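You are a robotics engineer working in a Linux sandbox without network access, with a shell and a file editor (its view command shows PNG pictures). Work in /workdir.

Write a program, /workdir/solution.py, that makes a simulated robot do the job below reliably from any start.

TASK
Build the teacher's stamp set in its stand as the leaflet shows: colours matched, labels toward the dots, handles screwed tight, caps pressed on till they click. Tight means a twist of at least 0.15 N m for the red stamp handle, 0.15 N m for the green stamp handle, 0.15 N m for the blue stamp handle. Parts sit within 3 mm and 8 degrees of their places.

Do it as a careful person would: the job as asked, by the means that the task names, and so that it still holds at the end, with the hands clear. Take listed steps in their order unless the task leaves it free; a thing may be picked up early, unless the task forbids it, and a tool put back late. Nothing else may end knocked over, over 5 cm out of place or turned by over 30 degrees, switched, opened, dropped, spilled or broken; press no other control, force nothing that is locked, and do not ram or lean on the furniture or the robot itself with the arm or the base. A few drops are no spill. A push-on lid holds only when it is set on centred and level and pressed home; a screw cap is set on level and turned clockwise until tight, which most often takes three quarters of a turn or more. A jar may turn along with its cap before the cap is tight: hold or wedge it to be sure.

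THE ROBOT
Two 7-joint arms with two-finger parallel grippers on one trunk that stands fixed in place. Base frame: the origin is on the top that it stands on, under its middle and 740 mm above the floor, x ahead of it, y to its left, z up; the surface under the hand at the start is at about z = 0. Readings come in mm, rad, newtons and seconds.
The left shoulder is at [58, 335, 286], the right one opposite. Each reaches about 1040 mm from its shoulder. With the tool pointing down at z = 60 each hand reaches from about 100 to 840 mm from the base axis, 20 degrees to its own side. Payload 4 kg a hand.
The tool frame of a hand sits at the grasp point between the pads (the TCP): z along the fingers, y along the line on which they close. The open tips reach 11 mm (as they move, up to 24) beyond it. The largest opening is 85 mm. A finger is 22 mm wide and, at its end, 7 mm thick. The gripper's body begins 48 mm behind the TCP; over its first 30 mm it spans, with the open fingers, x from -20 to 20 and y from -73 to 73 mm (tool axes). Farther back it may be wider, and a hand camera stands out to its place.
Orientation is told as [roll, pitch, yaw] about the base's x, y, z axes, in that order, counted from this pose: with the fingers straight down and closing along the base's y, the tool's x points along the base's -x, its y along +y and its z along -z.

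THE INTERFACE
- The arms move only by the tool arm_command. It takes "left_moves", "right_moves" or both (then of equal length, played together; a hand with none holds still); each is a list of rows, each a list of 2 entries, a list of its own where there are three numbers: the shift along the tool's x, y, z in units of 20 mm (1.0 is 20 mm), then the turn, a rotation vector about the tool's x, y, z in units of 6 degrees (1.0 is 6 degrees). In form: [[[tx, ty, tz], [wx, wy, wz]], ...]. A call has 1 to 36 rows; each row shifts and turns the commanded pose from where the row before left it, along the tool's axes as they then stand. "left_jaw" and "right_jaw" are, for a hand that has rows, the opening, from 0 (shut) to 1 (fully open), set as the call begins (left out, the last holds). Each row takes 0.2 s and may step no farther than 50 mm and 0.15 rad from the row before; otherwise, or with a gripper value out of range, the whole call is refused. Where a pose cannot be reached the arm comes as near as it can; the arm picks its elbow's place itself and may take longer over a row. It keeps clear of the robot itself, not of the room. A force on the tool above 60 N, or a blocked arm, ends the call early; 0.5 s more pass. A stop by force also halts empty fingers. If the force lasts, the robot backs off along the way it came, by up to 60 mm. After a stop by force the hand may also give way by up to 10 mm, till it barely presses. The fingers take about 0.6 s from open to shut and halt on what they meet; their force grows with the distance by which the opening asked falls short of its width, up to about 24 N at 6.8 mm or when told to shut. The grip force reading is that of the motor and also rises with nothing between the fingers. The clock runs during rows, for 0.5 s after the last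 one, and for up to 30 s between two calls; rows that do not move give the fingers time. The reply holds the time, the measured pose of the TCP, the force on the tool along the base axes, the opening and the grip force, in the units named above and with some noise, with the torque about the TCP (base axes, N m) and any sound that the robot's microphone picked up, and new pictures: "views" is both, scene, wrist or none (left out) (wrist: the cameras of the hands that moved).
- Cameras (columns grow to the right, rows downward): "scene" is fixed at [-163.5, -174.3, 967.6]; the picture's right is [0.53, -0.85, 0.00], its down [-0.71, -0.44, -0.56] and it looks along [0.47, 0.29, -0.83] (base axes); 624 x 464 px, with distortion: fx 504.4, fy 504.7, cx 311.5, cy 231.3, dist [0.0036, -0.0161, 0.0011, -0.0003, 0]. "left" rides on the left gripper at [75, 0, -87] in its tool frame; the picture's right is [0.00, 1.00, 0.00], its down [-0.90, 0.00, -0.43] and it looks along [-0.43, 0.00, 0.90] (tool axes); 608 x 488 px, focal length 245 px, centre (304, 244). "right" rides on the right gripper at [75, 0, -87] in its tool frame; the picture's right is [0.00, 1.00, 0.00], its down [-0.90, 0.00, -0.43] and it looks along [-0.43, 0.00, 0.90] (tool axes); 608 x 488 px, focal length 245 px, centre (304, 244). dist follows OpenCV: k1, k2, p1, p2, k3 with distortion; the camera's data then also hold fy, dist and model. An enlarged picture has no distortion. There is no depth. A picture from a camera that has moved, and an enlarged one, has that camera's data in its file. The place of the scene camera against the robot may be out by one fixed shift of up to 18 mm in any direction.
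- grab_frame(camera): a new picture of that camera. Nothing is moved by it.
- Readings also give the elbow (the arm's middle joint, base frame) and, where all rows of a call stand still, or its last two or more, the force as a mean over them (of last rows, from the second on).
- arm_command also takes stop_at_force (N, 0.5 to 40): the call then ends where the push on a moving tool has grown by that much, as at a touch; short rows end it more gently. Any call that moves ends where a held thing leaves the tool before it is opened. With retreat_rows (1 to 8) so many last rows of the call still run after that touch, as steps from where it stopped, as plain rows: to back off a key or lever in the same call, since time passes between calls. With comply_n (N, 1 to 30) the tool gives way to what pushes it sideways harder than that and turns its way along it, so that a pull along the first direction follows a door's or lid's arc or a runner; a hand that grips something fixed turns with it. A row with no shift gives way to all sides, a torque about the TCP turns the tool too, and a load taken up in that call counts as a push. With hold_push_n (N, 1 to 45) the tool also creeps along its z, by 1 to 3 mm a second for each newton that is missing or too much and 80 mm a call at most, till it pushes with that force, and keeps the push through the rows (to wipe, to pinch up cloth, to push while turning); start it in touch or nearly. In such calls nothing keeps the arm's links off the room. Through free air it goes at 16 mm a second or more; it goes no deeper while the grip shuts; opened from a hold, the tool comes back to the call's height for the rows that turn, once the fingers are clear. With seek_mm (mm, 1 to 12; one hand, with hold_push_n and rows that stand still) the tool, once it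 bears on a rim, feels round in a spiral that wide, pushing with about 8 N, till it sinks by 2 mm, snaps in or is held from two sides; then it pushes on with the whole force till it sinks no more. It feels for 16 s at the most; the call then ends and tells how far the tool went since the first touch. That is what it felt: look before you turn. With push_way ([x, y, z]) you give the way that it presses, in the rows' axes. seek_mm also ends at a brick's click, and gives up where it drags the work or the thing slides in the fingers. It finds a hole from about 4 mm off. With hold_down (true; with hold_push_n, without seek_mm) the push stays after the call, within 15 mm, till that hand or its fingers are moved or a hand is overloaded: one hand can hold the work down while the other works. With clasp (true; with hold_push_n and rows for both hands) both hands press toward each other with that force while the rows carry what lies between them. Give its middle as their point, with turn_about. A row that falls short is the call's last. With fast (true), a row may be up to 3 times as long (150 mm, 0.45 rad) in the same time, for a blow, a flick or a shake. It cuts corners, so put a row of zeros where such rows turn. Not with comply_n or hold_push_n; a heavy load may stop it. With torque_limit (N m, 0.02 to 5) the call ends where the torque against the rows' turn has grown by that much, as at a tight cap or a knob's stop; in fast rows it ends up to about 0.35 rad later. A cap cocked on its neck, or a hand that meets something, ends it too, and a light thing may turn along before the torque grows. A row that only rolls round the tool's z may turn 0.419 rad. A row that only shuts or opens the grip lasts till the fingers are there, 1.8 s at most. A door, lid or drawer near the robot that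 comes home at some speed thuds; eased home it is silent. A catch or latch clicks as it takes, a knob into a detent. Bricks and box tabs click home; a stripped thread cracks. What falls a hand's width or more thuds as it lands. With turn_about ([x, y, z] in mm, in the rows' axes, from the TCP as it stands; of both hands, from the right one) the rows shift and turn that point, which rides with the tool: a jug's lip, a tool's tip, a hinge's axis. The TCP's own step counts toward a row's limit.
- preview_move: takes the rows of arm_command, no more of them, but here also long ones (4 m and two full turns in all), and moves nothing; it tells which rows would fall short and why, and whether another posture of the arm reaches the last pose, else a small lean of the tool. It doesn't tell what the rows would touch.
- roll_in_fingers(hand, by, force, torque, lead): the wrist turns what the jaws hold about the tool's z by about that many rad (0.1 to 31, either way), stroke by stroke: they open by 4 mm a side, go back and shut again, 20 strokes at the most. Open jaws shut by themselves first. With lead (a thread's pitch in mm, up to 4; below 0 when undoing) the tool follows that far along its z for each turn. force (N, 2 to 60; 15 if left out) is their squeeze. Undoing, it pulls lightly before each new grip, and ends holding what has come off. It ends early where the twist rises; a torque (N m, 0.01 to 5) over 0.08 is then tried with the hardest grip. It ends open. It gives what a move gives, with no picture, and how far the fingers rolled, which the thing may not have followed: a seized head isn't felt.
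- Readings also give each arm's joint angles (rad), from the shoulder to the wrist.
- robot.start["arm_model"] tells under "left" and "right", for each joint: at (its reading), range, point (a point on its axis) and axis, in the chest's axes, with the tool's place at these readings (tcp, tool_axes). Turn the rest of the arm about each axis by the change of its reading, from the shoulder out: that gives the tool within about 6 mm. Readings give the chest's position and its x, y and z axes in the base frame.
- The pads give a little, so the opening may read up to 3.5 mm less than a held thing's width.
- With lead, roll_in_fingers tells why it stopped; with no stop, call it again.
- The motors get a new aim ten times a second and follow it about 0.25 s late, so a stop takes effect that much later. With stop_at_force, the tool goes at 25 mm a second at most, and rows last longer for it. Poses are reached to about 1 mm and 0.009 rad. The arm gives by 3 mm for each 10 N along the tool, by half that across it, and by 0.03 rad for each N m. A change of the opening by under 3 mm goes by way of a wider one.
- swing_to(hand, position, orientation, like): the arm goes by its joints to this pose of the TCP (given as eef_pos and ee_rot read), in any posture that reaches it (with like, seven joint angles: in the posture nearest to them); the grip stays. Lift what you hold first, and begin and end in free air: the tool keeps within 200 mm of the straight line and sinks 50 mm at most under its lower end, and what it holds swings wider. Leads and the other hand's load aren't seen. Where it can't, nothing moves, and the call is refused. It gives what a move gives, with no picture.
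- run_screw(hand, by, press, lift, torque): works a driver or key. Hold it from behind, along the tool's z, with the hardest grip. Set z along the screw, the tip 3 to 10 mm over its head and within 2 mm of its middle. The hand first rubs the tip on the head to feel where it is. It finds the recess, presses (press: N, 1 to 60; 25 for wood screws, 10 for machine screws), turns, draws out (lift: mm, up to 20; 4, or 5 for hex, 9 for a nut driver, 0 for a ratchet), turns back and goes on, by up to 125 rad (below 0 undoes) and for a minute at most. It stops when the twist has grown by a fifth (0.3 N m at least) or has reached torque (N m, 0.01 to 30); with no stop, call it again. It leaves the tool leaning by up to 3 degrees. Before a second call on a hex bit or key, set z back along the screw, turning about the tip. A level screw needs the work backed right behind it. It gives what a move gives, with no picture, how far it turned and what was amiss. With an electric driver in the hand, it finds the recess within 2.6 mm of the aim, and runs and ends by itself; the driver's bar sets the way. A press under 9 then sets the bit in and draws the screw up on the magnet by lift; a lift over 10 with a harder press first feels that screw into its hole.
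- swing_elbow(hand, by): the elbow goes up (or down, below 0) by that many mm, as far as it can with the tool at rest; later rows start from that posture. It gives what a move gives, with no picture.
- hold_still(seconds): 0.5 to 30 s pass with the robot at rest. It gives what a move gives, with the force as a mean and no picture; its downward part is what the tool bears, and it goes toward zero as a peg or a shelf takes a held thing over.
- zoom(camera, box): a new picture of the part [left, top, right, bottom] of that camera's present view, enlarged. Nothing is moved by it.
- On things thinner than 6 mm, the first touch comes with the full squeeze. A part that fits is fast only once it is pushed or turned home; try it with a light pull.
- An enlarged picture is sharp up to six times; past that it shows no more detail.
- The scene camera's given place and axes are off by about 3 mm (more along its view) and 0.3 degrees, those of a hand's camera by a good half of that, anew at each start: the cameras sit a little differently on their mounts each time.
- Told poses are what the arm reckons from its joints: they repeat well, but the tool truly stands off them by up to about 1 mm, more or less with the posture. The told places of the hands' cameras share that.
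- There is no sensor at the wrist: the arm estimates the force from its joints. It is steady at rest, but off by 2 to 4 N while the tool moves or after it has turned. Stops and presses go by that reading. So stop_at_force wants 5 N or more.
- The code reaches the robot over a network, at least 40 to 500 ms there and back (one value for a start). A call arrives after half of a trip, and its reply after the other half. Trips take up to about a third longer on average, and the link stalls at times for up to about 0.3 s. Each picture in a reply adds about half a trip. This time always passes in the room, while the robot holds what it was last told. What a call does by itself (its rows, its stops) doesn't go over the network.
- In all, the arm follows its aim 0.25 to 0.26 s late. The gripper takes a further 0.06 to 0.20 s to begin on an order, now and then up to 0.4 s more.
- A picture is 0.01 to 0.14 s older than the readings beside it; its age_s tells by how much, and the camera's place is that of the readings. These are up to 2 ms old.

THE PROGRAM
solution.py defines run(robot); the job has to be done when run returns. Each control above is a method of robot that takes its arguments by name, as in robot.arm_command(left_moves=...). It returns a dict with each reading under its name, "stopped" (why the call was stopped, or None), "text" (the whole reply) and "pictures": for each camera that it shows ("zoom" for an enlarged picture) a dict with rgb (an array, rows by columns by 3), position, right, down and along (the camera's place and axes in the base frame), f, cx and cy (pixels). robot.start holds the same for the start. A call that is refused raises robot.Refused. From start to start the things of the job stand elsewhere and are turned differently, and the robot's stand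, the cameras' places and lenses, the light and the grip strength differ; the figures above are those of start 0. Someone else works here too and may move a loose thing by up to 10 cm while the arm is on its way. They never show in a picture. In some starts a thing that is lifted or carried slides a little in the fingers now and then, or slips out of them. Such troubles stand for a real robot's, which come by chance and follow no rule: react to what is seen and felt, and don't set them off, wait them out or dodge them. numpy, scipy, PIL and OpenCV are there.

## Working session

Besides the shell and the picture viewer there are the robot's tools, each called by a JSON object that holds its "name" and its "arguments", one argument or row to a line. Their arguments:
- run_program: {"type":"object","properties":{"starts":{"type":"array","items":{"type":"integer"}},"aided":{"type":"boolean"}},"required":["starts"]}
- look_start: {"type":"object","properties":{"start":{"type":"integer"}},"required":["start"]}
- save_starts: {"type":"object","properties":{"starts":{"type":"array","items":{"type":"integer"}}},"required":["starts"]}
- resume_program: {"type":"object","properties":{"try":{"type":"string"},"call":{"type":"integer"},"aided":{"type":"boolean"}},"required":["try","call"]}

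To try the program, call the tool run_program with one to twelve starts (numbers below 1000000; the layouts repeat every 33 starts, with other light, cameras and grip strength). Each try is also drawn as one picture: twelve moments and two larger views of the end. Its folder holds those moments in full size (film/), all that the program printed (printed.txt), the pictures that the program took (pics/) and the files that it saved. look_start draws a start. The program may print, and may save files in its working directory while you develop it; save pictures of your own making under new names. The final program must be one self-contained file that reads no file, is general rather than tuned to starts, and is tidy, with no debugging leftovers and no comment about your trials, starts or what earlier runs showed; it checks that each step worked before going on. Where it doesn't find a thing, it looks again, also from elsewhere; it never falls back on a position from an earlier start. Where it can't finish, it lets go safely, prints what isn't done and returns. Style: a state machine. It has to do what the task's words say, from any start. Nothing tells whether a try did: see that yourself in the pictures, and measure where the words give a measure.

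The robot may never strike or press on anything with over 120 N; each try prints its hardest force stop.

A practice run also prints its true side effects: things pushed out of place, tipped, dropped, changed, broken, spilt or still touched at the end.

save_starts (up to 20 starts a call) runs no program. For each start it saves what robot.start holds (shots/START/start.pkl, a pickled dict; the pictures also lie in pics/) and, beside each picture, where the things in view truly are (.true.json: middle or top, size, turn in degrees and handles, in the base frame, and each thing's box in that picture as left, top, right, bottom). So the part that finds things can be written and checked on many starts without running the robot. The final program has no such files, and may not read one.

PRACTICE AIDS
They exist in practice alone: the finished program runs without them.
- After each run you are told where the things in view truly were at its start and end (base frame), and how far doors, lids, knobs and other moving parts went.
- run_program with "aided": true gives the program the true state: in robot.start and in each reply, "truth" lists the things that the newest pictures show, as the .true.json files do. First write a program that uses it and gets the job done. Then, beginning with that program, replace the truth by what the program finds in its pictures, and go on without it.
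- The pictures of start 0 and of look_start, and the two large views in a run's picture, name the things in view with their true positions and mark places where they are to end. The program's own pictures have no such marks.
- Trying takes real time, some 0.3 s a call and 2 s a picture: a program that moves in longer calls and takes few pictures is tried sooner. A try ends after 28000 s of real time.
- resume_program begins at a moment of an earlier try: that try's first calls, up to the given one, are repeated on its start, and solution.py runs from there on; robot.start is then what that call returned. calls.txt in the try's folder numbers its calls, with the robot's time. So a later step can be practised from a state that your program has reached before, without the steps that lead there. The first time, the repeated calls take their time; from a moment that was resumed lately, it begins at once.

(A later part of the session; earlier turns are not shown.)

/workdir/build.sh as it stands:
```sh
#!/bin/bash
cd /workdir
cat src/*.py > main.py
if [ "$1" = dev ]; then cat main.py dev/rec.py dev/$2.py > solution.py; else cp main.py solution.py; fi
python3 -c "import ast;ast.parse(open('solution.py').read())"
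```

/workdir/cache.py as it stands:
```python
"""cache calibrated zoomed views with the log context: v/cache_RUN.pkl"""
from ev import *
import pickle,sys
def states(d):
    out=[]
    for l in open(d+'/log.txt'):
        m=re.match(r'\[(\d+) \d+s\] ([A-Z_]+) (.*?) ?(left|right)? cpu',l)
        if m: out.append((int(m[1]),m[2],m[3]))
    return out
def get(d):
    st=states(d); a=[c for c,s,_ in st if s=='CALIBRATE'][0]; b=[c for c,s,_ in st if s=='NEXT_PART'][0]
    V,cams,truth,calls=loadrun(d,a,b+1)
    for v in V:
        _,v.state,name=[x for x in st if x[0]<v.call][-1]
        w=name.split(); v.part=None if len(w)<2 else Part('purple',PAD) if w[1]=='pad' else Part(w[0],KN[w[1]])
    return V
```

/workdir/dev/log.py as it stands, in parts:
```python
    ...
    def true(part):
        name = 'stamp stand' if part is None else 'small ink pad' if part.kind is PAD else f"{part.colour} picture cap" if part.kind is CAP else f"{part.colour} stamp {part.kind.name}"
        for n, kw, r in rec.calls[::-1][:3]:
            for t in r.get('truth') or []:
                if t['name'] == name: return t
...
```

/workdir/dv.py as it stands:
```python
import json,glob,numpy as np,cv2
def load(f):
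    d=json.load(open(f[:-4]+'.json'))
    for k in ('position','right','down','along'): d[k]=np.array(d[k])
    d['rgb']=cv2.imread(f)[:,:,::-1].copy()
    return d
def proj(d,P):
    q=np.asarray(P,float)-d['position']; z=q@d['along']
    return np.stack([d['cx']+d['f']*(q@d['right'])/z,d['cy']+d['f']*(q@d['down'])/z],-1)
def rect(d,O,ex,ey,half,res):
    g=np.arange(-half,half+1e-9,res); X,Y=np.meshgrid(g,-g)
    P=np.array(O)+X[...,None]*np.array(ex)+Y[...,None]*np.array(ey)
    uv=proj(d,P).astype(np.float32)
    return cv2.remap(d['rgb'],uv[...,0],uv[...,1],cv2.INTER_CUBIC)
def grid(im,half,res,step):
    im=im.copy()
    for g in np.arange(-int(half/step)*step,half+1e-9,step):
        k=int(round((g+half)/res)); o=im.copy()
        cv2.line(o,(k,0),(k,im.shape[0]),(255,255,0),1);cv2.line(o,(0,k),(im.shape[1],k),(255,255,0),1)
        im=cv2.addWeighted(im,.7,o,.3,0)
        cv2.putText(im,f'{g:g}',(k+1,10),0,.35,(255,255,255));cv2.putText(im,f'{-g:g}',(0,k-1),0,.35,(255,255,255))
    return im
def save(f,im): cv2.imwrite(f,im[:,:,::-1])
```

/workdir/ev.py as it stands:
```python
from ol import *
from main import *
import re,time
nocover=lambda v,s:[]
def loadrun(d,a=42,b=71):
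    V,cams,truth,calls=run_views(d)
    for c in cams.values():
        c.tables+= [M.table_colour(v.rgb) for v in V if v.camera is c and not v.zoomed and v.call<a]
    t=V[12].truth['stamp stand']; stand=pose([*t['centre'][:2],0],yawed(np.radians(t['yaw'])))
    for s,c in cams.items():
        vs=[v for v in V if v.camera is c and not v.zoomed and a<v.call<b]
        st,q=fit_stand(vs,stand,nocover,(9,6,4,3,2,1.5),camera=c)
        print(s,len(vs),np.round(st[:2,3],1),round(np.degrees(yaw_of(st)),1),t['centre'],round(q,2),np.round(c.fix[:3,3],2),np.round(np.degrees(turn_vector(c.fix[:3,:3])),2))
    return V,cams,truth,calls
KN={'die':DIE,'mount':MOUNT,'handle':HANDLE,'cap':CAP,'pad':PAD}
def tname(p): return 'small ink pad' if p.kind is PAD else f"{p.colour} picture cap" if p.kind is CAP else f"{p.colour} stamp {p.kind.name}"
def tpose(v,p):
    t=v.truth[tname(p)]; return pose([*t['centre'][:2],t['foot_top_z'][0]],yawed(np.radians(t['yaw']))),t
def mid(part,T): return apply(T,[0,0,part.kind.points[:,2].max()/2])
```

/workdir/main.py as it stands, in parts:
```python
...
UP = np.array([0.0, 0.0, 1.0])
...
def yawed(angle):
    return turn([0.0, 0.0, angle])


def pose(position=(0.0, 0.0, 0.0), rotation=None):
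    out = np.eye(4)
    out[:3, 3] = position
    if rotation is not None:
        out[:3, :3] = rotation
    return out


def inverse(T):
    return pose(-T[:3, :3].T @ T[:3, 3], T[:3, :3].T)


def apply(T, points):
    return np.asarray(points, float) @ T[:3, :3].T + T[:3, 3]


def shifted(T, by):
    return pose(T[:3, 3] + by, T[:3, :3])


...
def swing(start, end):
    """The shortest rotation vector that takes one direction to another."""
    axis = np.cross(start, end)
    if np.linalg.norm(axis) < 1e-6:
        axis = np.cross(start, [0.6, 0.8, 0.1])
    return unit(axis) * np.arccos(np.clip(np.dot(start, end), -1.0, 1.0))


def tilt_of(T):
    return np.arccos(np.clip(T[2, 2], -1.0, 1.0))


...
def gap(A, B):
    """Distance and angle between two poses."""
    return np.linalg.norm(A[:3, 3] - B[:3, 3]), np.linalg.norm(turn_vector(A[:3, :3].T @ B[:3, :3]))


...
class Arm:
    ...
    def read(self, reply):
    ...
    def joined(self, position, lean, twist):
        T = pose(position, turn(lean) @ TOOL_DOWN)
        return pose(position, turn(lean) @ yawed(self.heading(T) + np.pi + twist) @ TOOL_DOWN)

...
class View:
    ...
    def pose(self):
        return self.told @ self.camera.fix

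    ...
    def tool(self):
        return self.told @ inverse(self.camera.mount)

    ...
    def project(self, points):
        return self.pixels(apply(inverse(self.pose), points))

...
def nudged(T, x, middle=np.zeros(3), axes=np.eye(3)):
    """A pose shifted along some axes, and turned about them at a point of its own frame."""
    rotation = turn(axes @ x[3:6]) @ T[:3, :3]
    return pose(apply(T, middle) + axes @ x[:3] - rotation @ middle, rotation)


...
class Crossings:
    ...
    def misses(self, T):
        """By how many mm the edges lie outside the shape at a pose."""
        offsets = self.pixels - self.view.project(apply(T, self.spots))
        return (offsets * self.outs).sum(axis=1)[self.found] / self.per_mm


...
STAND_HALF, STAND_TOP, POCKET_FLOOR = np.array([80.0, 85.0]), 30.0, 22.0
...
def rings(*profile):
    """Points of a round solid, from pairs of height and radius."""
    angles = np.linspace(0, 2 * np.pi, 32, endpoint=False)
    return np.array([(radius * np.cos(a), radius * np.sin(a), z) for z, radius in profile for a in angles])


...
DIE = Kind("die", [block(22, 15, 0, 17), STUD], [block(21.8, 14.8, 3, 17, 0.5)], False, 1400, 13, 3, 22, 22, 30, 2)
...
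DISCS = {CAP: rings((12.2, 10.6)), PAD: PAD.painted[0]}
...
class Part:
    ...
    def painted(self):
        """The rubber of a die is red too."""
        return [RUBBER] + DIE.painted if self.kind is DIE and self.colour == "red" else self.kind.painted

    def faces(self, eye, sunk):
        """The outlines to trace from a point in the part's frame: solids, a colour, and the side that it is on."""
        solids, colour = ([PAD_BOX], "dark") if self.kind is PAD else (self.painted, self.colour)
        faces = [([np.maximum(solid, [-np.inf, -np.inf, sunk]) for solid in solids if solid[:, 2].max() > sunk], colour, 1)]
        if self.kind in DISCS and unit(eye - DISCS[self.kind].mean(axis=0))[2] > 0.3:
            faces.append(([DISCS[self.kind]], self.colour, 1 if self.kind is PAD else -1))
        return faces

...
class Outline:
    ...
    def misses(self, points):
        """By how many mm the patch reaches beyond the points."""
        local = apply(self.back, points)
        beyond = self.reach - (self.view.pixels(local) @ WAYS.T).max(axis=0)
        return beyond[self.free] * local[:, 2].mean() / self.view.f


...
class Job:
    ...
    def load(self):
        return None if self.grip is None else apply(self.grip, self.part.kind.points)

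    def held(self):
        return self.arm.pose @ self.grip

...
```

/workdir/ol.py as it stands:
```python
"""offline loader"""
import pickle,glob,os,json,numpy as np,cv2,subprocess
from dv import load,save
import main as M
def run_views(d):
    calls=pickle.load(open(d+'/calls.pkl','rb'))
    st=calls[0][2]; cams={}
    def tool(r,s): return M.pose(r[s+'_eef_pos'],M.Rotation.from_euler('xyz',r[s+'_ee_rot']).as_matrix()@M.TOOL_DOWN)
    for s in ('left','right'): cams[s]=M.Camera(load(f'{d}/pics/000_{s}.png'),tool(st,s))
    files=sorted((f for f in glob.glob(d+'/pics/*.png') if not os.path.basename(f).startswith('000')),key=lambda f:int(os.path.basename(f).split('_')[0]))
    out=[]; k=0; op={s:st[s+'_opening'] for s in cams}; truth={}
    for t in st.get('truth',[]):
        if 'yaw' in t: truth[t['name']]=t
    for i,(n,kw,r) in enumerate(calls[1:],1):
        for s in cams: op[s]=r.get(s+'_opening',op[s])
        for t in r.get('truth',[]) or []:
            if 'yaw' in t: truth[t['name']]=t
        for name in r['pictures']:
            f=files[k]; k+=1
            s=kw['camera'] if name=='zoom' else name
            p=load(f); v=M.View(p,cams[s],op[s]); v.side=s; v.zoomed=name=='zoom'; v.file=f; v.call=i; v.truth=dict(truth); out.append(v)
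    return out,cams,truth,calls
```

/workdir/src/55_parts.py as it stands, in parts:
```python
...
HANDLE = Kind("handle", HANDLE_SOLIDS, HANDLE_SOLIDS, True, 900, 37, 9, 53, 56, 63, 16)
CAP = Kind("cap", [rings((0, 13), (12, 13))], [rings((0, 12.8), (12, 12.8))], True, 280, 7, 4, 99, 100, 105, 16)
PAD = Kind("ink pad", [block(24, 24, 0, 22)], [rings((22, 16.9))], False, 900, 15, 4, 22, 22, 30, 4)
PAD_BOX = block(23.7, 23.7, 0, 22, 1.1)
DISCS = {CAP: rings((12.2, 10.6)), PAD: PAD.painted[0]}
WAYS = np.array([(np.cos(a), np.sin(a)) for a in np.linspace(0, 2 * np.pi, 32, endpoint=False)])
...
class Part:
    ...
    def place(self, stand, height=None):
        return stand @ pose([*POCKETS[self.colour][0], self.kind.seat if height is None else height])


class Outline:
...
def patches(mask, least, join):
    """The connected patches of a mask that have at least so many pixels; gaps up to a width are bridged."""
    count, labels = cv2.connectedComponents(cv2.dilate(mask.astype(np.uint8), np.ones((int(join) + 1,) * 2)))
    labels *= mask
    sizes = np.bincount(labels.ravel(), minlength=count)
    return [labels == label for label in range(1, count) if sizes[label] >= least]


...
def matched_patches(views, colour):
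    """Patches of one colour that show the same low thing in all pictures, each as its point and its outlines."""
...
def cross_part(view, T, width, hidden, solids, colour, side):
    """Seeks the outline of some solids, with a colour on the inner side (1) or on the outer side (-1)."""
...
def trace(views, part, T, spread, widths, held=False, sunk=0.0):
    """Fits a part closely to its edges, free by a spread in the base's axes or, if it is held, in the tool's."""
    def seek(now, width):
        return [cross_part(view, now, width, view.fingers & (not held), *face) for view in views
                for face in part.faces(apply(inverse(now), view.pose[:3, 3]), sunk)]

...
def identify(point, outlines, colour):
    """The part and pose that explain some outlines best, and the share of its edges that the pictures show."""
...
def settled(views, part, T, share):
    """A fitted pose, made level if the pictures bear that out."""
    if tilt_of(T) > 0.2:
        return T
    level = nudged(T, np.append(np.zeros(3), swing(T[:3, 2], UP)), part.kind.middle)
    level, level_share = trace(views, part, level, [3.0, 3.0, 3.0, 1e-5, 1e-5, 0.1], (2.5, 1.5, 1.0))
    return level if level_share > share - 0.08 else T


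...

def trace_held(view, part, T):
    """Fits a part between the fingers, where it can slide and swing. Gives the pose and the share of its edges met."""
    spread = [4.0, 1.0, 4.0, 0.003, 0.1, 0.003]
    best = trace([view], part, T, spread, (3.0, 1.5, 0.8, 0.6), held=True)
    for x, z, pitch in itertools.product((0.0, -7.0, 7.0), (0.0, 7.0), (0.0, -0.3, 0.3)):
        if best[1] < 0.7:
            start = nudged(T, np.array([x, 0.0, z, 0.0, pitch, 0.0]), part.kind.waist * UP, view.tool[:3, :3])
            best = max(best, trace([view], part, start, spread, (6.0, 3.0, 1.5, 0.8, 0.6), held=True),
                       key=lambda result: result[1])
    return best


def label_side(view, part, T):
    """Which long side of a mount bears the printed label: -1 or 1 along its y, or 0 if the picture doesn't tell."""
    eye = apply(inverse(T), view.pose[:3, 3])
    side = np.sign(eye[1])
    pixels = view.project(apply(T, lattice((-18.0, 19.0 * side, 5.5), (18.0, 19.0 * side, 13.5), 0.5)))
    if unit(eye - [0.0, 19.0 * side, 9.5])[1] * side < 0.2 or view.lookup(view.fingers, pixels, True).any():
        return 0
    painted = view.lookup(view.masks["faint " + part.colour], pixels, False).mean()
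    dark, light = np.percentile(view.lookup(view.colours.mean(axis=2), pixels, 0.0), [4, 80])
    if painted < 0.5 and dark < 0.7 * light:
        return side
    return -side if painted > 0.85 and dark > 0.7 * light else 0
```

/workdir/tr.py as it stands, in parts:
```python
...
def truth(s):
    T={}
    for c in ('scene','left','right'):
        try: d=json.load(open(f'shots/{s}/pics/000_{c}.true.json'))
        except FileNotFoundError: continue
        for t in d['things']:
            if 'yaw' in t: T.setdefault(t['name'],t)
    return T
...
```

View /workdir/v/a.png

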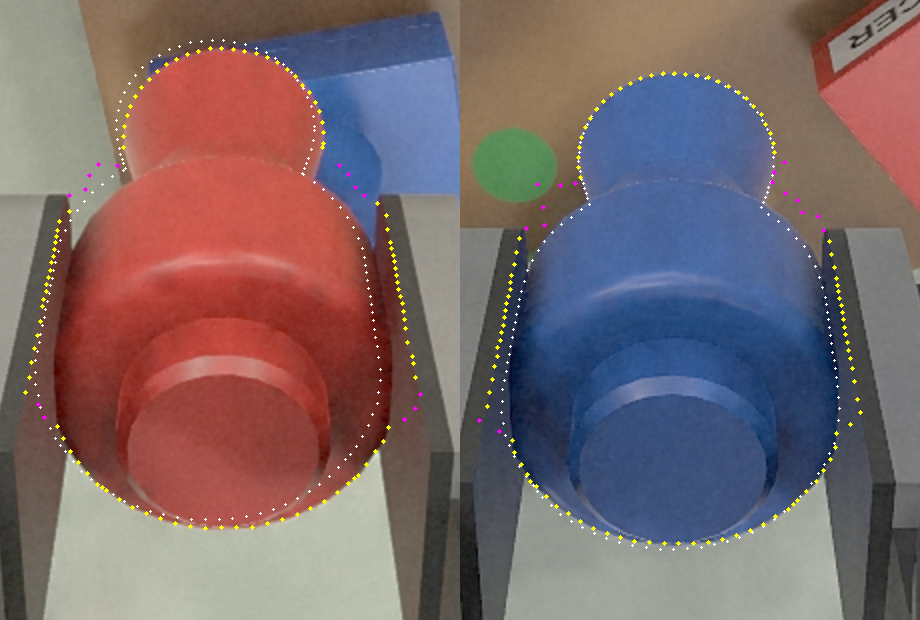

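```bash
cd /workdir && python3 - <<'E'
p='/workdir/src/55_parts.py'; s=open(p).read()
s=s.replace('''    def seek(now, width):
        return [cross_part(view, now, width, view.fingers & (not held), *face) for view in views
''','''    def seek(now, width):
        return [cross_part(view, now, width, view.fingers & (part.kind.round or not held), *face) for view in views
''')
s=s.replace("        if best[1] < 0.7:\n","        if best[1] < 0.88:\n")
open(p,'w').write(s)
E
./build.sh
cat > /tmp/h.py <<'E'
import sys; sys.path.insert(0,'/workdir')
from cache import *
C=pickle.load(open('v/held.pkl','rb')); rng=np.random.default_rng(0)
for k in [KN[a] for a in sys.argv[1:]]:
    R=[]; t0=time.time()
    for v in C:
        if v.part.kind.name!=k.name: continue
        p=Part(v.part.colour,k)
        for trial in range(2):
            x=np.array([0,0,0,0,0,0.]) if not trial else np.array([rng.uniform(-4,4),0,rng.uniform(-7,2),0,rng.uniform(-.2,.2),0])
            T,q=trace_held(v,p,nudged(v.T,x,k.waist*UP,v.tool[:3,:3]))
            R.append([trial,q,*(v.tool[:3,:3].T@(mid(p,T)-v.t['centre'])),np.degrees(tilt_of(T))-v.t['tilt'],v.call])
    R=np.array(R)
    for t in (0,1):
        r=R[R[:,0]==t]; print(k.name,t,len(r),'q',np.round(np.percentile(r[:,1],[0,10,50]),2),'mean',np.round(r[:,2:6].mean(0),1),'sd',np.round(r[:,2:6].std(0),1),'max',np.round(np.abs(r[:,2:6]).max(0),1),round((time.time()-t0)/len(R),2))
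E
python3 /tmp/h.py die mount handle cap
```

```text
die 0 56 q [0.81 0.89 0.94] mean [ 0.3 -0.2 -0.3  0.8] sd [0.7 0.6 0.7 1.1] max [2.2 1.7 1.8 4.8] 0.05
die 1 56 q [0.85 0.9  0.93] mean [ 0.2 -0.2 -0.3  0.7] sd [0.7 0.6 0.7 1. ] max [2.3 1.6 1.7 4.5] 0.05
mount 0 50 q [0.92 0.99 1.  ] mean [ 0.1 -0.  -0.5  0.5] sd [0.9 0.7 0.6 0.4] max [1.9 1.5 2.2 1.5] 0.04
mount 1 50 q [0.92 0.98 1.  ] mean [ 0.1 -0.  -0.6  1. ] sd [1.  0.7 0.9 3.6] max [ 2.8  1.5  5.4 26.3] 0.04
handle 0 65 q [0.87 0.91 0.97] mean [-0.2  0.1 -0.2  0.3] sd [0.8 0.6 0.8 2.8] max [ 2.   1.4  3.9 22. ] 0.07
handle 1 65 q [0.87 0.9  0.96] mean [-0.1  0.1 -0.5  0.9] sd [1.  0.6 2.  5.6] max [ 4.5  1.4 15.5 40.2] 0.07
cap 0 28 q [0.92 0.98 1.  ] mean [ 0.8 -0.1 -1.1  0. ] sd [0.5 0.7 0.6 2.3] max [1.7 1.3 2.2 3.1] 0.04
cap 1 28 q [0.92 0.98 1.  ] mean [ 0.8 -0.1 -1.1  0. ] sd [0.5 0.7 0.6 2.3] max [1.7 1.3 2.2 3.1] 0.04
```

```bash
cd /workdir && python3 - <<'E'
p='/workdir/src/55_parts.py'; s=open(p).read()
s=s.replace("view.fingers & (part.kind.round or not held)","view.fingers & (part.kind is HANDLE or not held)")
old=s[s.index('def trace_held'):s.index('def label_side')]
new='''def trace_held(view, part, T):
    """Fits a part between the fingers, where it can slide and swing. Gives the pose and the share of its edges met."""
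    spread = [4.0, 1.0, 4.0, 0.003, 0.06, 0.003]
    results = [trace([view], part, T, spread, (3.0, 1.5, 0.8, 0.6), held=True)]

    def merit(result):
        return result[1] - 0.4 * gap(result[0], T)[1]

    for pitch, z, x in itertools.product((0.0, -0.3, 0.3), (0.0, 7.0), (0.0, -7.0, 7.0)):
        if max(map(merit, results)) < 0.86:
            start = nudged(T, np.array([x, 0.0, z, 0.0, pitch, 0.0]), part.kind.waist * UP, view.tool[:3, :3])
            results.append(trace([view], part, start, spread, (6.0, 3.0, 1.5, 0.8, 0.6), held=True))
    return max(results, key=merit)


'''
s=s.replace(old,new); open(p,'w').write(s)
E
./build.sh; python3 /tmp/h.py mount handle cap
cat > /tmp/a.py <<'E'
import sys; sys.path.insert(0,'/workdir')
from cache import *
C=pickle.load(open('v/held.pkl','rb'))
for k in (CAP,HANDLE):
  for v in C:
    if v.part.kind.name!=k.name: continue
    p=Part(v.part.colour,k); T,q=trace_held(v,p,v.T); print(v.t['tilt'],np.round(np.degrees(v.tool[:3,:3].T@swing(UP,T[:3,2]))[1],1),end=' | ')
  print()
E
python3 /tmp/a.py
```

```text
mount 0 50 q [0.92 0.99 1.  ] mean [ 0.1 -0.  -0.5  0.5] sd [0.9 0.7 0.6 0.4] max [1.9 1.5 2.2 1.5] 0.03
mount 1 50 q [0.92 0.99 1.  ] mean [ 0.1 -0.  -0.5  0.5] sd [0.9 0.7 0.6 0.5] max [1.9 1.5 2.3 1.5] 0.03
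handle 0 65 q [0.86 0.89 0.97] mean [-0.2  0.1 -0.1  0. ] sd [0.9 0.6 0.9 0.5] max [2.  1.4 4.7 2.2] 0.1
handle 1 65 q [0.86 0.91 0.96] mean [-0.2  0.1 -0.2  0.5] sd [0.9 0.6 1.  2.8] max [ 2.   1.4  4.7 21.9] 0.1
cap 0 28 q [0.92 0.98 1.  ] mean [ 0.4 -0.1 -0.5 -0. ] sd [0.4 0.6 0.4 1.9] max [1.4 1.3 1.4 2.8] 0.04
cap 1 28 q [0.92 0.98 1.  ] mean [ 0.4 -0.1 -0.5 -0. ] sd [0.4 0.6 0.4 1.9] max [1.4 1.3 1.4 2.9] 0.04
0 1.8 | 3 -0.9 | 0 1.8 | 3 -1.0 | 0 1.2 | 2 -0.7 | 0 1.8 | 3 -1.0 | 0 1.8 | 3 -0.9 | 0 1.7 | 3 -5.8 | 0 1.6 | 3 -1.1 | 0 1.4 | 3 -0.8 | 0 1.8 | 3 -1.2 | 0 1.5 | 3 -0.8 | 0 1.5 | 3 -0.7 | 0 1.5 | 3 -0.7 | 0 2.0 | 3 -0.7 | 0 1.8 | 3 -0.7 | 
0 0.1 | 0 -0.5 | 0 0.1 | 0 0.3 | 0 -0.1 | 1 -0.4 | 0 0.2 | 3 -0.8 | 0 0.0 | 1 -0.7 | 5 4.5 | 0 -0.1 | 1 -0.9 | 5 4.4 | 0 -0.1 | 0 -0.6 | 4 3.5 | 0 -0.1 | 0 -0.3 | 3 3.0 | 0 -0.1 | 0 -0.6 | 0 0.2 | 1 -0.7 | 0 0.1 | 1 -0.5 | 0 -0.1 | 6 5.7 | 0 0.0 | 1 -0.1 | 2 -2.5 | 0 0.2 | 5 4.8 | 0 0.4 | 0 -0.2 | 4 4.2 | 0 0.3 | 1 -0.8 | 4 3.9 | 0 0.3 | 2 -0.3 | 0 0.0 | 1 -0.7 | 0 0.3 | 1 -0.6 | 0 0.3 | 4 4.1 | 0 0.3 | 1 -0.6 | 0 0.1 | 2 1.9 | 0 0.2 | 1 -0.5 | 0 0.0 | 2 4.0 | 0 0.3 | 1 -0.6 | 0 0.1 | 5 5.5 | 0 0.2 | 6 6.2 | 0 0.1 | 5 4.7 | 0 0.4 | 1 -0.3 | 
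```

```bash
cd /workdir && cat > /tmp/a.py <<'E'
import sys; sys.path.insert(0,'/workdir')
from cache import *
import main
C=[v for v in pickle.load(open('v/held.pkl','rb')) if v.part.kind.name=='cap' and v.t['tilt']==0]
for body in ([(0,12.8),(12,12.8)],[(0,12.8),(11.2,12.8),(12,12.0)],[(0,12.3),(0.5,12.8),(11.5,12.8),(12,12.3)]):
  for dz in (12.0,12.2,12.5):
    CAP.painted[0]=rings(*body); DISCS[CAP]=rings((dz,10.6)); R=[]
    for v in C:
        p=Part(v.part.colour,CAP); T,q=trace_held(v,p,v.T); T2,q2=trace([v],p,T,[4,1,4,.003,.06,.003],(.4,.3),held=True)
        R.append([q2,*(v.tool[:3,:3].T@(mid(p,T)-v.t['centre'])),np.degrees(v.tool[:3,:3].T@swing(UP,T[:3,2]))[1]])
    print(body[-2:],dz,np.round(np.mean(R,0),2))
E
python3 /tmp/a.py
```

```text
[(0, 12.8), (12, 12.8)] 12.0 [ 0.81  0.55 -0.11 -0.81  2.29]
[(0, 12.8), (12, 12.8)] 12.2 [ 0.91  0.39 -0.11 -0.52  1.66]
[(0, 12.8), (12, 12.8)] 12.5 [ 0.99  0.13 -0.12 -0.04  0.71]
[(11.2, 12.8), (12, 12.0)] 12.0 [ 0.98  0.55 -0.11 -1.16  0.47]
[(11.2, 12.8), (12, 12.0)] 12.2 [ 0.98  0.39 -0.11 -0.85 -0.13]
[(11.2, 12.8), (12, 12.0)] 12.5 [ 0.98  0.11 -0.11 -0.35 -1.06]
[(11.5, 12.8), (12, 12.3)] 12.0 [ 0.84  0.98 -0.09 -1.54  1.53]
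[(11.5, 12.8), (12, 12.3)] 12.2 [ 0.95  0.81 -0.1  -1.22  0.91]
[(11.5, 12.8), (12, 12.3)] 12.5 [ 0.99  0.56 -0.11 -0.75  0.01]
```

```bash
cd /workdir && python3 - <<'E'
p='/workdir/src/55_parts.py'; s=open(p).read()
s=s.replace("[rings((0, 12.8), (12, 12.8))], True","[rings((0, 12.8), (11.4, 12.8), (12, 12.2))], True").replace("rings((12.2, 10.6))","rings((12.35, 10.6))")
open(p,'w').write(s)
E
./build.sh
cat > /tmp/f.py <<'E'
import sys; sys.path.insert(0,'/workdir')
from cache import *
R={}; t0=time.time(); n=0
for s in sys.argv[1:]:
    V=[v for v in get('runs/'+s) if v.zoomed and v.part]
    F=[v for v in V if v.state=='FIND']
    for i in range(0,len(F)-2,3):
        vs=F[i:i+3]; col=vs[0].part.colour; n+=1
        for point,ol in matched_patches(vs,col):
            if np.mean([o.free for o in ol])<=0.7: continue
            cands=[t for k,t in vs[-1].truth.items() if k.startswith(col if col!='purple' else 'small') and 'stamp' in k+'stamp' and 't-shirt' not in k and np.linalg.norm(np.array(t['centre'])-point)<22]
            p,T,q=identify(point,ol,col); T=settled(vs,p,T,q) if q>.58 else T
            t=[t for t in cands if t['name']==tname(p)]
            if not t:
                if q>.58 or cands: print(s,vs[0].call,'??',p,round(q,2),np.round(point),[(c['name'],c['centre']) for c in cands])
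                continue
            t=t[0]; R.setdefault(p.kind.name,[]).append([q,*(mid(p,T)-t['centre']),np.degrees(tilt_of(T))-t['tilt']])
            if q<.7 or np.abs(R[p.kind.name][-1][1:]).max()>3.5: print(s,vs[0].call,p,np.round(R[p.kind.name][-1],2),t['centre'],t['tilt'])
for k,r in R.items():
    r=np.array(r); print(k,len(r),'q',np.round(np.percentile(r[:,0],[0,10,50]),2),'mean',np.round(r[:,1:].mean(0),1),'sd',np.round(r[:,1:].std(0),1),'max',np.round(np.abs(r[:,1:]).max(0),1))
print((time.time()-t0)/n)
E
(python3 /tmp/f.py 011_start0 011_start4 011_start9 > /tmp/o1 & python3 /tmp/f.py 011_start1 011_start5 011_start20 > /tmp/o2; wait); grep -v "^left\|^right" /tmp/o1 /tmp/o2 -h | cut -c1-200
```

```text
011_start0 106 green die [ 0.86 -0.21  0.94 -0.2   6.25] [153.0, 69.0, 21.0] 0
011_start0 150 green die [ 0.85 -2.1   2.24  1.83 11.75] [345.0, 88.0, 43.0] 0
011_start0 473 green cap [ 0.15  0.17 10.9  -3.73 72.72] [525.0, 536.0, 6.0] 0
011_start0 501 red cap [ 0.17  3.15  7.27 -1.92 89.37] [507.0, 449.0, 6.0] 0
011_start4 289 blue cap [ 0.21 -1.11 -7.93  2.31 62.76] [283.0, 583.0, 6.0] 0
011_start4 514 red cap [ 0.25 -8.02 -2.48  3.9  93.49] [370.0, 408.0, 14.0] 0
011_start9 355 red mount [0.85 0.56 1.39 1.33 4.72] [715.0, 102.0, 14.0] 0
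011_start9 659 ?? green die 0.1 [555. -32.  13.] [('green picture cap', [553.0, -33.0, 6.0])]
die 13 q [0.81 0.84 0.9 ] mean [ 0.1  0.7 -0.1  1.4] sd [0.8 0.6 0.9 3.4] max [ 2.1  2.2  1.8 11.8]
mount 10 q [0.71 0.72 0.88] mean [-0.2  0.5  0.2  0.5] sd [0.7 0.5 1.1 1.4] max [1.2 1.6 2.4 4.7]
handle 17 q [0.79 0.87 0.94] mean [ 0.3  0.4  0.8 -0. ] sd [0.8 0.6 0.5 0.2] max [1.5 1.3 1.7 0.8]
cap 28 q [0.15 0.24 0.94] mean [-0.1  0.4  0.4 11.4] sd [ 1.8  3.   1.3 28.2] max [ 8.  10.9  3.9 93.5]
ink pad 11 q [0.78 0.8  0.84] mean [-0.3  0.2  0.3 -0. ] sd [0.8 0.4 0.5 0.1] max [1.5 1.  1.2 0.4]
1.0067373849451542
011_start1 146 green die [ 0.87 -0.73  0.22  0.84  5.82] [272.0, 166.0, 43.0] 0
011_start5 176 green die [ 0.89  0.11 -0.25  1.44  6.55] [456.0, 59.0, 43.0] 0
011_start5 183 green die [ 0.97  0.28 -0.2   1.75  6.84] [456.0, 59.0, 43.0] 0
011_start5 190 green die [ 0.89  0.06 -0.35  1.39  7.98] [456.0, 59.0, 43.0] 0
011_start5 242 red die [ 0.83  0.64 -0.88  1.74  7.56] [497.0, -157.0, 21.0] 0
011_start5 271 ?? blue cap 0.59 [491. 228.  47.] []
011_start5 591 ?? green cap 0.59 [264.  -5.  52.] [('green stamp handle', [264.0, -4.0, 34.0])]
011_start5 599 ?? green mount 0.11 [ 255. -116.   13.] [('green picture cap', [255.0, -116.0, 6.0])]
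011_start5 607 ?? green cap 0.57 [264.  -5.  52.] [('green stamp handle', [264.0, -4.0, 34.0])]
011_start5 646 red cap [ 0.83 -0.55  1.14  1.44 13.7 ] [221.0, 77.0, 14.0] 0
011_start5 874 ink pad [ 0.93 -0.76 -0.09  1.8   3.68] [546.0, -180.0, 11.0] 0
011_start20 532 red mount [ 0.64 -0.02  0.44 -0.47  0.  ] [84.0, -383.0, 10.0] 0
011_start20 542 red mount [ 0.62 -0.16  0.31 -0.64  0.  ] [84.0, -383.0, 10.0] 0
011_start20 560 red mount [ 0.65  0.04  0.72 -0.73  0.  ] [84.0, -383.0, 10.0] 0
011_start20 614 ?? red die 0.37 [  81. -385.   11.] [('red stamp mount', [84.0, -383.0, 10.0])]
011_start20 635 red mount [ 0.65 -0.28 -0.59  0.2   0.  ] [84.0, -383.0, 10.0] 0
die 18 q [0.79 0.86 0.91] mean [0.1 0.2 0.1 1.9] sd [0.5 0.7 0.9 3.1] max [0.9 1.7 1.7 8. ]
mount 26 q [0.62 0.65 0.86] mean [-0.4  0.1 -0.1  0. ] sd [0.4 0.8 0.5 0. ] max [1.2 1.6 1.1 0. ]
handle 30 q [0.82 0.91 0.95] mean [-0.2  0.3  0.3  0.2] sd [0.5 0.8 0.8 0.5] max [1.5 1.3 1.5 1.7]
cap 12 q [0.83 0.87 0.95] mean [0.3 0.3 0.4 1.1] sd [0.3 0.3 0.4 3.8] max [ 1.   1.1  1.4 13.7]
ink pad 6 q [0.87 0.87 0.89] mean [-0.6 -0.8  0.9  0.6] sd [0.5 0.4 0.4 1.4] max [1.1 1.5 1.8 3.7]
0.7117364319092637
```

```bash
cd /workdir && python3 - <<'E'
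p='/workdir/src/55_parts.py'; s=open(p).read()
s=s.replace('''    count, labels = cv2.connectedComponents(cv2.dilate(mask.astype(np.uint8), np.ones((int(join) + 1,) * 2)))
''','''    joined = ndimage.binary_fill_holes(cv2.dilate(mask.astype(np.uint8), np.ones((int(join) + 1,) * 2)))
    count, labels = cv2.connectedComponents(joined.astype(np.uint8))
''')
s=s.replace("level_share > share - 0.08","level_share > share - 0.18")
open(p,'w').write(s)
E
./build.sh
cat > /tmp/v.py <<'E'
import sys; sys.path.insert(0,'/workdir')
from cache import *
R={}
for s in (0,1,4,5,9,20):
    V=get(f'runs/011_start{s}'); log=open(f'runs/011_start{s}/log.txt').read()
    for i,v in enumerate(V):
        if v.zoomed and v.state=='VERIFY' and not V[i-1].zoomed and V[i-1].call==v.call-1:
            m=re.search(rf'\[{v.call-1} \d+s\]    fit_stand \(([-\d.]+),([-\d.]+),([-\d.]+) y([-\d.]+)',log)
            if not m: continue
            st=pose([float(x) for x in m.groups()[:3]],yawed(np.radians(float(m[4])))); p=v.part; k=p.kind; place=p.place(st); r=[]
            for dz in (0,-3,-6):
                P=shifted(place,dz*UP)
                T,q=trace([v],p,P,[1.5,1.5,.2,1e-5,1e-5,.05],(3.,1.5,.8),sunk=max(0,STAND_TOP-k.seat)); r+=[q,gap(T,P)[0]]
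            t=v.truth[tname(p)]; r.append(t['foot_top_z'][0]-k.seat); R.setdefault(k.name,[]).append(r)
            if r[0]<.75 or r[1]>1.6 or abs(r[-1])>.6: print(s,v.call,p,np.round(r,2))
for k,r in R.items():
    r=np.array(r); print(k,len(r),'min',np.round(r.min(0),2),'med',np.round(np.median(r,0),2),'max',np.round(r.max(0),2))
E
python3 /tmp/v.py | grep -v "^left\|^right"
```

```text
0 132 green die [0.75 0.54 0.67 1.51 0.66 1.93 0.  ]
0 142 green die [0.72 0.48 0.71 0.49 0.67 2.56 0.  ]
0 147 green die [0.63 0.66 0.64 1.63 0.8  2.73 0.  ]
0 387 green handle [0.72 0.17 0.73 0.9  0.69 1.98 0.  ]
0 706 ink pad [0.72 0.33 0.71 1.26 0.82 2.31 0.  ]
1 138 green die [0.59 0.59 0.62 1.67 0.51 3.68 0.  ]
4 237 green mount [0.87 1.69 0.88 3.25 0.82 4.67 0.  ]
4 281 red mount [1.   1.65 0.98 2.75 0.26 3.39 0.  ]
4 348 green handle [0.66 0.36 0.66 1.86 0.43 2.72 0.  ]
4 405 red handle [0.86 1.62 0.79 2.71 0.59 2.55 0.  ]
4 668 ink pad [0.69 1.43 0.71 1.82 0.8  3.28 0.  ]
4 673 ink pad [0.72 0.97 0.82 1.56 0.82 2.35 0.  ]
5 158 green die [0.59 0.76 0.56 0.84 0.53 2.31 0.  ]
5 163 green die [0.66 0.64 0.66 1.31 0.68 2.15 0.  ]
5 173 green die [0.72 0.65 0.7  0.28 0.55 2.13 0.  ]
5 371 red mount [1.   1.65 0.99 1.27 0.65 2.13 0.  ]
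5 643 green handle [0.67 0.5  0.58 2.06 0.46 2.2  0.  ]
9 235 red die [0.95 3.97 0.39 2.51 0.29 3.04 0.  ]
9 525 green handle [0.62 0.7  0.59 2.42 0.51 4.24 0.  ]
9 625 red handle [0.74 0.51 0.7  1.95 0.4  2.89 0.  ]
9 715 red cap [0.21 3.2  0.2  2.98 0.18 1.06 0.  ]
20 155 green die [0.72 0.76 0.7  1.47 0.59 1.65 0.  ]
20 165 green die [0.73 0.7  0.73 0.75 0.75 1.42 0.  ]
20 387 green mount [0.81 5.04 0.29 1.27 0.06 1.7  0.  ]
20 392 green mount [0.74 1.32 0.63 1.95 0.61 2.64 0.  ]
die 43 min [0.59 0.16 0.39 0.28 0.19 1.42 0.  ] med [0.86 0.65 0.81 1.32 0.76 2.36 0.  ] max [1.   3.97 1.   2.51 0.96 3.81 0.  ]
mount 18 min [0.74 0.52 0.29 0.63 0.06 1.54 0.  ] med [0.96 1.21 0.97 1.85 0.53 2.71 0.  ] max [1.   5.04 1.   3.25 0.82 4.67 0.  ]
handle 13 min [0.62 0.14 0.58 0.9  0.4  1.85 0.  ] med [0.83 0.48 0.78 1.87 0.56 2.48 0.  ] max [0.87 1.62 0.86 2.71 0.69 4.24 0.  ]
cap 13 min [0.21 0.35 0.2  1.2  0.18 1.06 0.  ] med [0.84 0.54 0.7  2.15 0.38 4.1  0.  ] max [0.94 3.2  0.91 2.98 0.59 4.63 0.  ]
ink pad 24 min [0.69 0.16 0.7  0.28 0.75 1.12 0.  ] med [0.82 0.67 0.81 0.97 0.8  2.01 0.  ] max [0.84 1.43 0.85 1.82 0.83 3.28 0.  ]
```

```bash
cd /workdir && cat > /tmp/a.py <<'E'
import sys; sys.path.insert(0,'/workdir')
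from cache import *
ims=[]
for s,c in ((1,138),(0,102),(9,715),(9,235)):
    V=get(f'runs/011_start{s}'); v=[v for v in V if v.call>=c and v.zoomed][0]; p=v.part; T0,t=tpose(v,p); sunk=8 if v.state=='VERIFY' and p.kind is DIE else 0
    T,q=trace([v],p,T0,[1.5,1.5,.2,1e-5,1e-5,.05],(3.,1.5,.8),sunk=sunk)
    img=np.clip(255*(v.rgb/255.)**.7,0,255).astype(np.uint8); c0=v.project(apply(T0,p.kind.middle)); h=int(36*v.f/np.linalg.norm(v.pose[:3,3]-T0[:3,3])); Z=230/h
    A=np.array([[Z,0,230-Z*c0[0]],[0,Z,230-Z*c0[1]]]); img=cv2.warpAffine(img,A,(460,460),flags=cv2.INTER_CUBIC)
    for f in p.faces(apply(inverse(T),v.pose[:3,3]),sunk):
        cr=cross_part(v,T,.8,v.fingers,*f); ms=np.full(len(cr.found),9.); ms[cr.found]=cr.misses(T)
        for a,m in zip(v.project(apply(T,cr.spots)),ms): cv2.circle(img,tuple(np.round(A@[*a,1]).astype(int)),1,(255,255,0) if abs(m)<.48 else (255,0,255),-1)
    print(s,v.call,p,round(q,2)); ims.append(img)
cv2.imwrite('v/a.png',np.vstack([np.hstack(ims[:2]),np.hstack(ims[2:])])[...,::-1])
E
python3 /tmp/a.py | grep -v "^left\|^right"
```

```text
1 138 green die 0.69
0 103 blue die 0.96
9 715 red cap 0.87
9 235 red die 0.96
```

View /workdir/v/a.png

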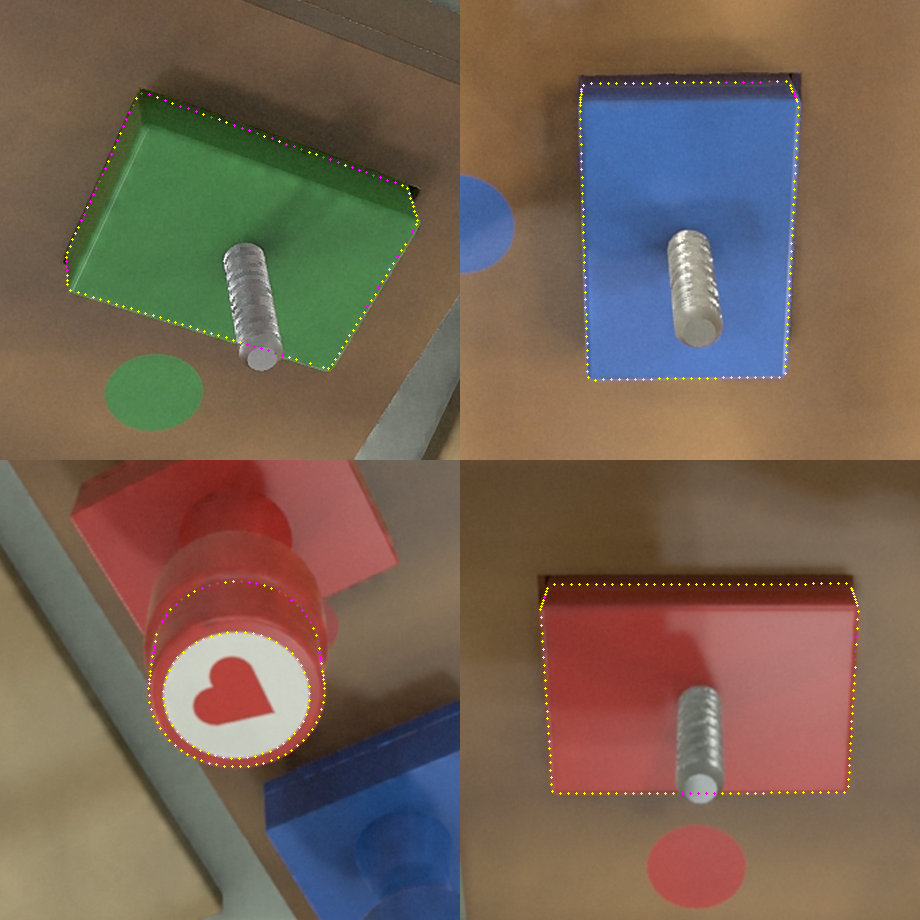

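```bash
cd /workdir && python3 - <<'E'
import pickle,numpy as np
calls=pickle.load(open('runs/011_start5/calls.pkl','rb'))
for i in range(718,724):
    n,kw,r=calls[i]
    if n=='arm_command':
        rows=np.array(kw['left_moves'])
        print(i,{k:v for k,v in kw.items() if 'moves' not in k},np.round(rows[:,0].sum(0)*20,1),r['left_eef_pos'],r['left_contact_force'],r['left_opening'],r['stopped'],[l for l in r['text'].splitlines() if not l.startswith(('left_','right_','chest','clock','left joints'))])
for i,(n,kw,r) in enumerate(calls):
    if n=='roll_in_fingers': print(i,r['fingers rolled'],r.get('strokes'),r['stopped'],r['left_eef_pos'],r['left_opening'],r['left_moment'],[l for l in r['text'].splitlines() if not l.startswith(('left_','right_','chest','clock','left joints'))])
E
```

```text
718 {'stop_at_force': 7.0} [ 0.8 -0.  15. ] [368.2, -29.5, 138.3] [-1.0, 0.6, -0.1] 26.0 None []
719 {'stop_at_force': 7.0} [ 0.7  0.2 17. ] [368.3, -29.6, 126.2] [-1.5, 1.4, 0.3] 26.0 stopped in row 6 (left hand): the force on the tool changed by as much as was asked; the commanded pose now lies on the row's line, as far along as the tool got ["stopped in row 6 (left hand): the force on the tool changed by as much as was asked; the commanded pose now lies on the row's line, as far along as the tool got"]
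720 {'hold_push_n': 6.0} [0. 0. 0.] [368.4, -30.0, 125.4] [-1.4, 1.9, 6.1] 26.0 None []
721 {'hold_push_n': 16.0} [0. 0. 0.] [368.4, -30.2, 124.7] [-3.1, 3.7, 16.8] 26.0 None ['heard: snap']
722 {'left_jaw': 0.4235294117647059} [0. 0. 0.] [368.8, -30.3, 125.1] [-1.2, 0.1, -1.7] 36.4 None []
723 {} [  0.  -0. -45.] [368.9, -31.3, 161.0] [1.1, -1.1, -0.8] 36.4 None []
575 16.232 6 None [367.6, -27.7, 102.7] 42.0 [0.95, -0.17, -0.23] ['fingers rolled: 16.232', 'strokes: 6']
576 2.985 4 the twist at the wrist rose to the torque asked for [368.5, -28.1, 103.1] 42.0 [0.22, -0.08, -0.08] ['fingers rolled: 2.985', 'strokes: 4', 'stopped: the twist at the wrist rose to the torque asked for']
638 16.232 6 None [451.0, 56.5, 102.4] 42.0 [0.61, -0.12, -0.15] ['fingers rolled: 16.232', 'strokes: 6']
639 2.513 3 the twist at the wrist rose to the torque asked for [450.3, 56.3, 101.7] 42.0 [0.64, -0.09, -0.14] ['fingers rolled: 2.513', 'strokes: 3', 'stopped: the twist at the wrist rose to the torque asked for']
692 16.232 6 None [366.7, 56.2, 102.4] 42.0 [1.34, 0.15, -0.32] ['fingers rolled: 16.232', 'strokes: 6']
693 2.513 3 the twist at the wrist rose to the torque asked for [366.6, 55.4, 102.0] 42.0 [1.13, -0.04, -0.25] ['fingers rolled: 2.513', 'strokes: 3', 'stopped: the twist at the wrist rose to the torque asked for']
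```

```bash
cd /workdir && awk -F'[][ ]' '$2>=510 && $2<=522' runs/011_start20/log.txt | grep -v "in_reach\|route" | cut -c1-190; awk -F'[][ ]' '$2>=125 && $2<=146' runs/011_start5/log.txt | grep -v "in_reach\|route" | cut -c1-190
```

```text
[513 893s]    identify red mount (48.1,-421.6,-0.6 y136.6 t0.7) q 0.94 ERR [ 0.1  0.5 -1.1] true y-43.0 t0
[513 893s]    settled (48.1,-421.4,-0.7 y136.8 t0.0) ERR [ 0.1  0.6 -1.2] true y-43.0 t0
[513 893s] READ_LABEL red mount right cpu 170 real 1215
[516 901s]    retrace (48.1,-420.4,-1.6 y136.7 t0.0) moved [-0.7  0.   1.1] 0.0d q 0.99 ERR [ 0.1  1.6 -2.1] true y-43.0 t0
[516 901s]    label_side 1.0
[516 901s] PICK red mount right cpu 170 real 1221
[519 904s]    retrace (40.6,-424.9,-2.5 y-42.6 t0.0) moved [ 6.7  3.1 -4.2] 0.6d q 0.23 ERR [-43.4 -41.9  -3. ] true y-43.0 t0
[519 904s] FIND red mount right cpu 171 real 1225
[519 904s]    best_hint [  48. -421.    9.] [] mount v0
[127 176s]    identify green die (561.6,43.0,0.2 y110.9 t1.6) q 0.84 ERR [ 0.2  1.1 -0.3] true y111.0 t0
[127 176s]    settled (562.0,43.1,0.3 y110.8 t0.0) ERR [-0.   1.1 -0.2] true y111.0 t0
[127 176s] PICK green die left cpu 35 real 256
[130 184s]    retrace (562.0,43.1,0.3 y110.8 t0.0) moved [0. 0. 0.] 0.0d q 0.00 ERR [ 3.  56.1 -0.2] true y111.0 t0
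[130 184s] FIND green die left cpu 35 real 266
[130 184s]    best_hint [562.  43.   9.] [ 429.  263. 1312. 1409.] die v0
[137 190s]    identify green die (559.5,-13.3,-0.6 y111.0 t2.9) q 0.90 ERR [ 0.6  0.7 -1.1] true y111.0 t0
[137 190s]    settled (559.6,-12.8,0.1 y110.7 t0.0) ERR [ 0.6  0.2 -0.4] true y111.0 t0
[137 190s] PICK green die left cpu 41 real 281
[140 197s]    retrace (558.2,-12.7,-1.1 y110.5 t0.0) moved [-1.4 -0.6  1.3] 0.2d q 0.99 ERR [-0.8  0.3 -1.6] true y111.0 t0
[142 201s]    move l stop=7.0 at [558.9 -12.9  32.4] off [ 0.7 -0.2  0.8] w 58.0 F [1.7, 0.1, 1.6]  
[143 202s]    move l open=0.0 at [558.5 -13.1  34.3] w 44.0 F [1.3, -0.4, 3.9]  
[144 204s] CHECK_GRIP green die left cpu 42 real 300
[145 204s]    trace_held (557.5,-12.8,68.7 y110.9 t1.0) moved [-0.7 -0.4  3.7] 0.9d q 0.90 ERR [-1.8  0.1 -0.8] true y111.0 t0
[145 204s] CARRY green die left cpu 42 real 302
```

```bash
cd /workdir && python3 -c "
import json
d=json.load(open('shots/5/pics/000_scene.true.json'))
L=d if isinstance(d,list) else d.get('things',d)
for t in L:
    if any(k in t['name'] for k in ('pad','stand','red')): print({k:v for k,v in t.items() if k!='box'})
" | cut -c1-330; python3 - <<'E'
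import sys; sys.path.insert(0,'/workdir')
from ol import *
V,cams,truth,calls=run_views('/workdir/runs/011_start0')
print(truth['small ink pad'],truth['stamp stand'])
E
ls /workdir/v | head -50 | tr '\n' ' '
```

```text
{'name': 'stamp stand', 'centre': [415.0, 7.0, 15.0], 'size': [160.0, 170.0, 30.0], 'yaw': 1.0, 'tilt': 0, 'foot_top_z': [0.0, 30.0]}
{'name': 'red stamp die', 'centre': [770.0, 229.0, 21.0], 'size': [44.0, 30.0, 41.0], 'yaw': -89.0, 'tilt': 0, 'foot_top_z': [0.0, 41.0]}
{'name': 'red stamp mount', 'centre': [581.0, -78.0, 10.0], 'size': [52.0, 38.0, 19.0], 'yaw': -36.0, 'tilt': 0, 'foot_top_z': [0.0, 19.0]}
{'name': 'small ink pad', 'centre': [91.0, 232.0, 11.0], 'size': [48.0, 48.0, 22.0], 'yaw': -22.0, 'tilt': 0, 'foot_top_z': [0.0, 22.0]}
{'name': 'red stamp handle', 'centre': [278.0, 51.0, 34.0], 'size': [29.0, 29.0, 52.0], 'yaw': -23.0, 'tilt': 0, 'foot_top_z': [8.0, 60.0]}
{'name': 'red picture cap', 'centre': [221.0, 77.0, 14.0], 'size': [26.0, 26.0, 12.0], 'yaw': 149.0, 'tilt': 0, 'foot_top_z': [8.0, 20.0]}
{'name': 'small ink pad', 'centre': [258.0, 122.0, 33.0], 'size': [48.0, 48.0, 22.0], 'yaw': -21.0, 'tilt': 0, 'foot_top_z': [22.0, 44.0]} {'name': 'stamp stand', 'centre': [310.0, 147.0, 15.0], 'size': [160.0, 170.0, 30.0], 'yaw': -111.0, 'tilt': 0, 'foot_top_z': [0.0, 30.0]}
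a.png b.png held.pkl map.png map0.png map1.png map2.png 
```

View /workdir/start0/pics/000_scene.png

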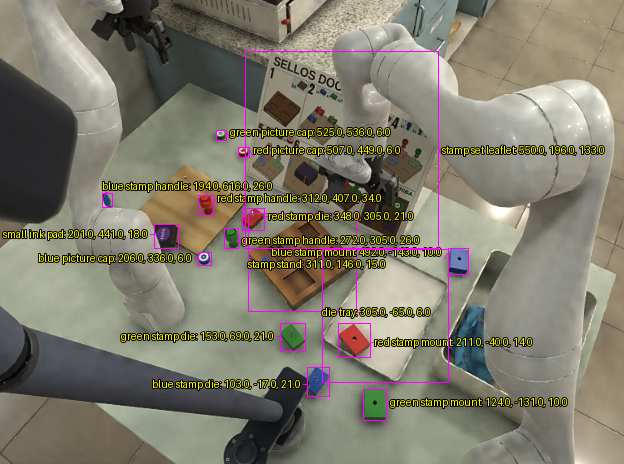

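```bash
cd /workdir && ls pics | head; ls runs/003_start5/pics | grep png | head -20 | tr '\n' ' '; python3 - <<'E'
import sys; sys.path.insert(0,'/workdir')
import cv2,glob,numpy as np
fs=sorted(glob.glob('/workdir/runs/003_start5/pics/*zoom*.png'))[:12]
ims=[cv2.resize(cv2.imread(f),(304,244)) for f in fs]
while len(ims)%4: ims.append(ims[0]*0)
cv2.imwrite('/workdir/v/a.png',np.vstack([np.hstack(ims[i:i+4]) for i in range(0,len(ims),4)]))
E
```

```text
000_left.png 000_right.png 000_scene.png 001_zoom.png 002_zoom.png 003_zoom.png 004_zoom.png 005_zoom.png 006_zoom.png 007_zoom.png 008_zoom.png 
```

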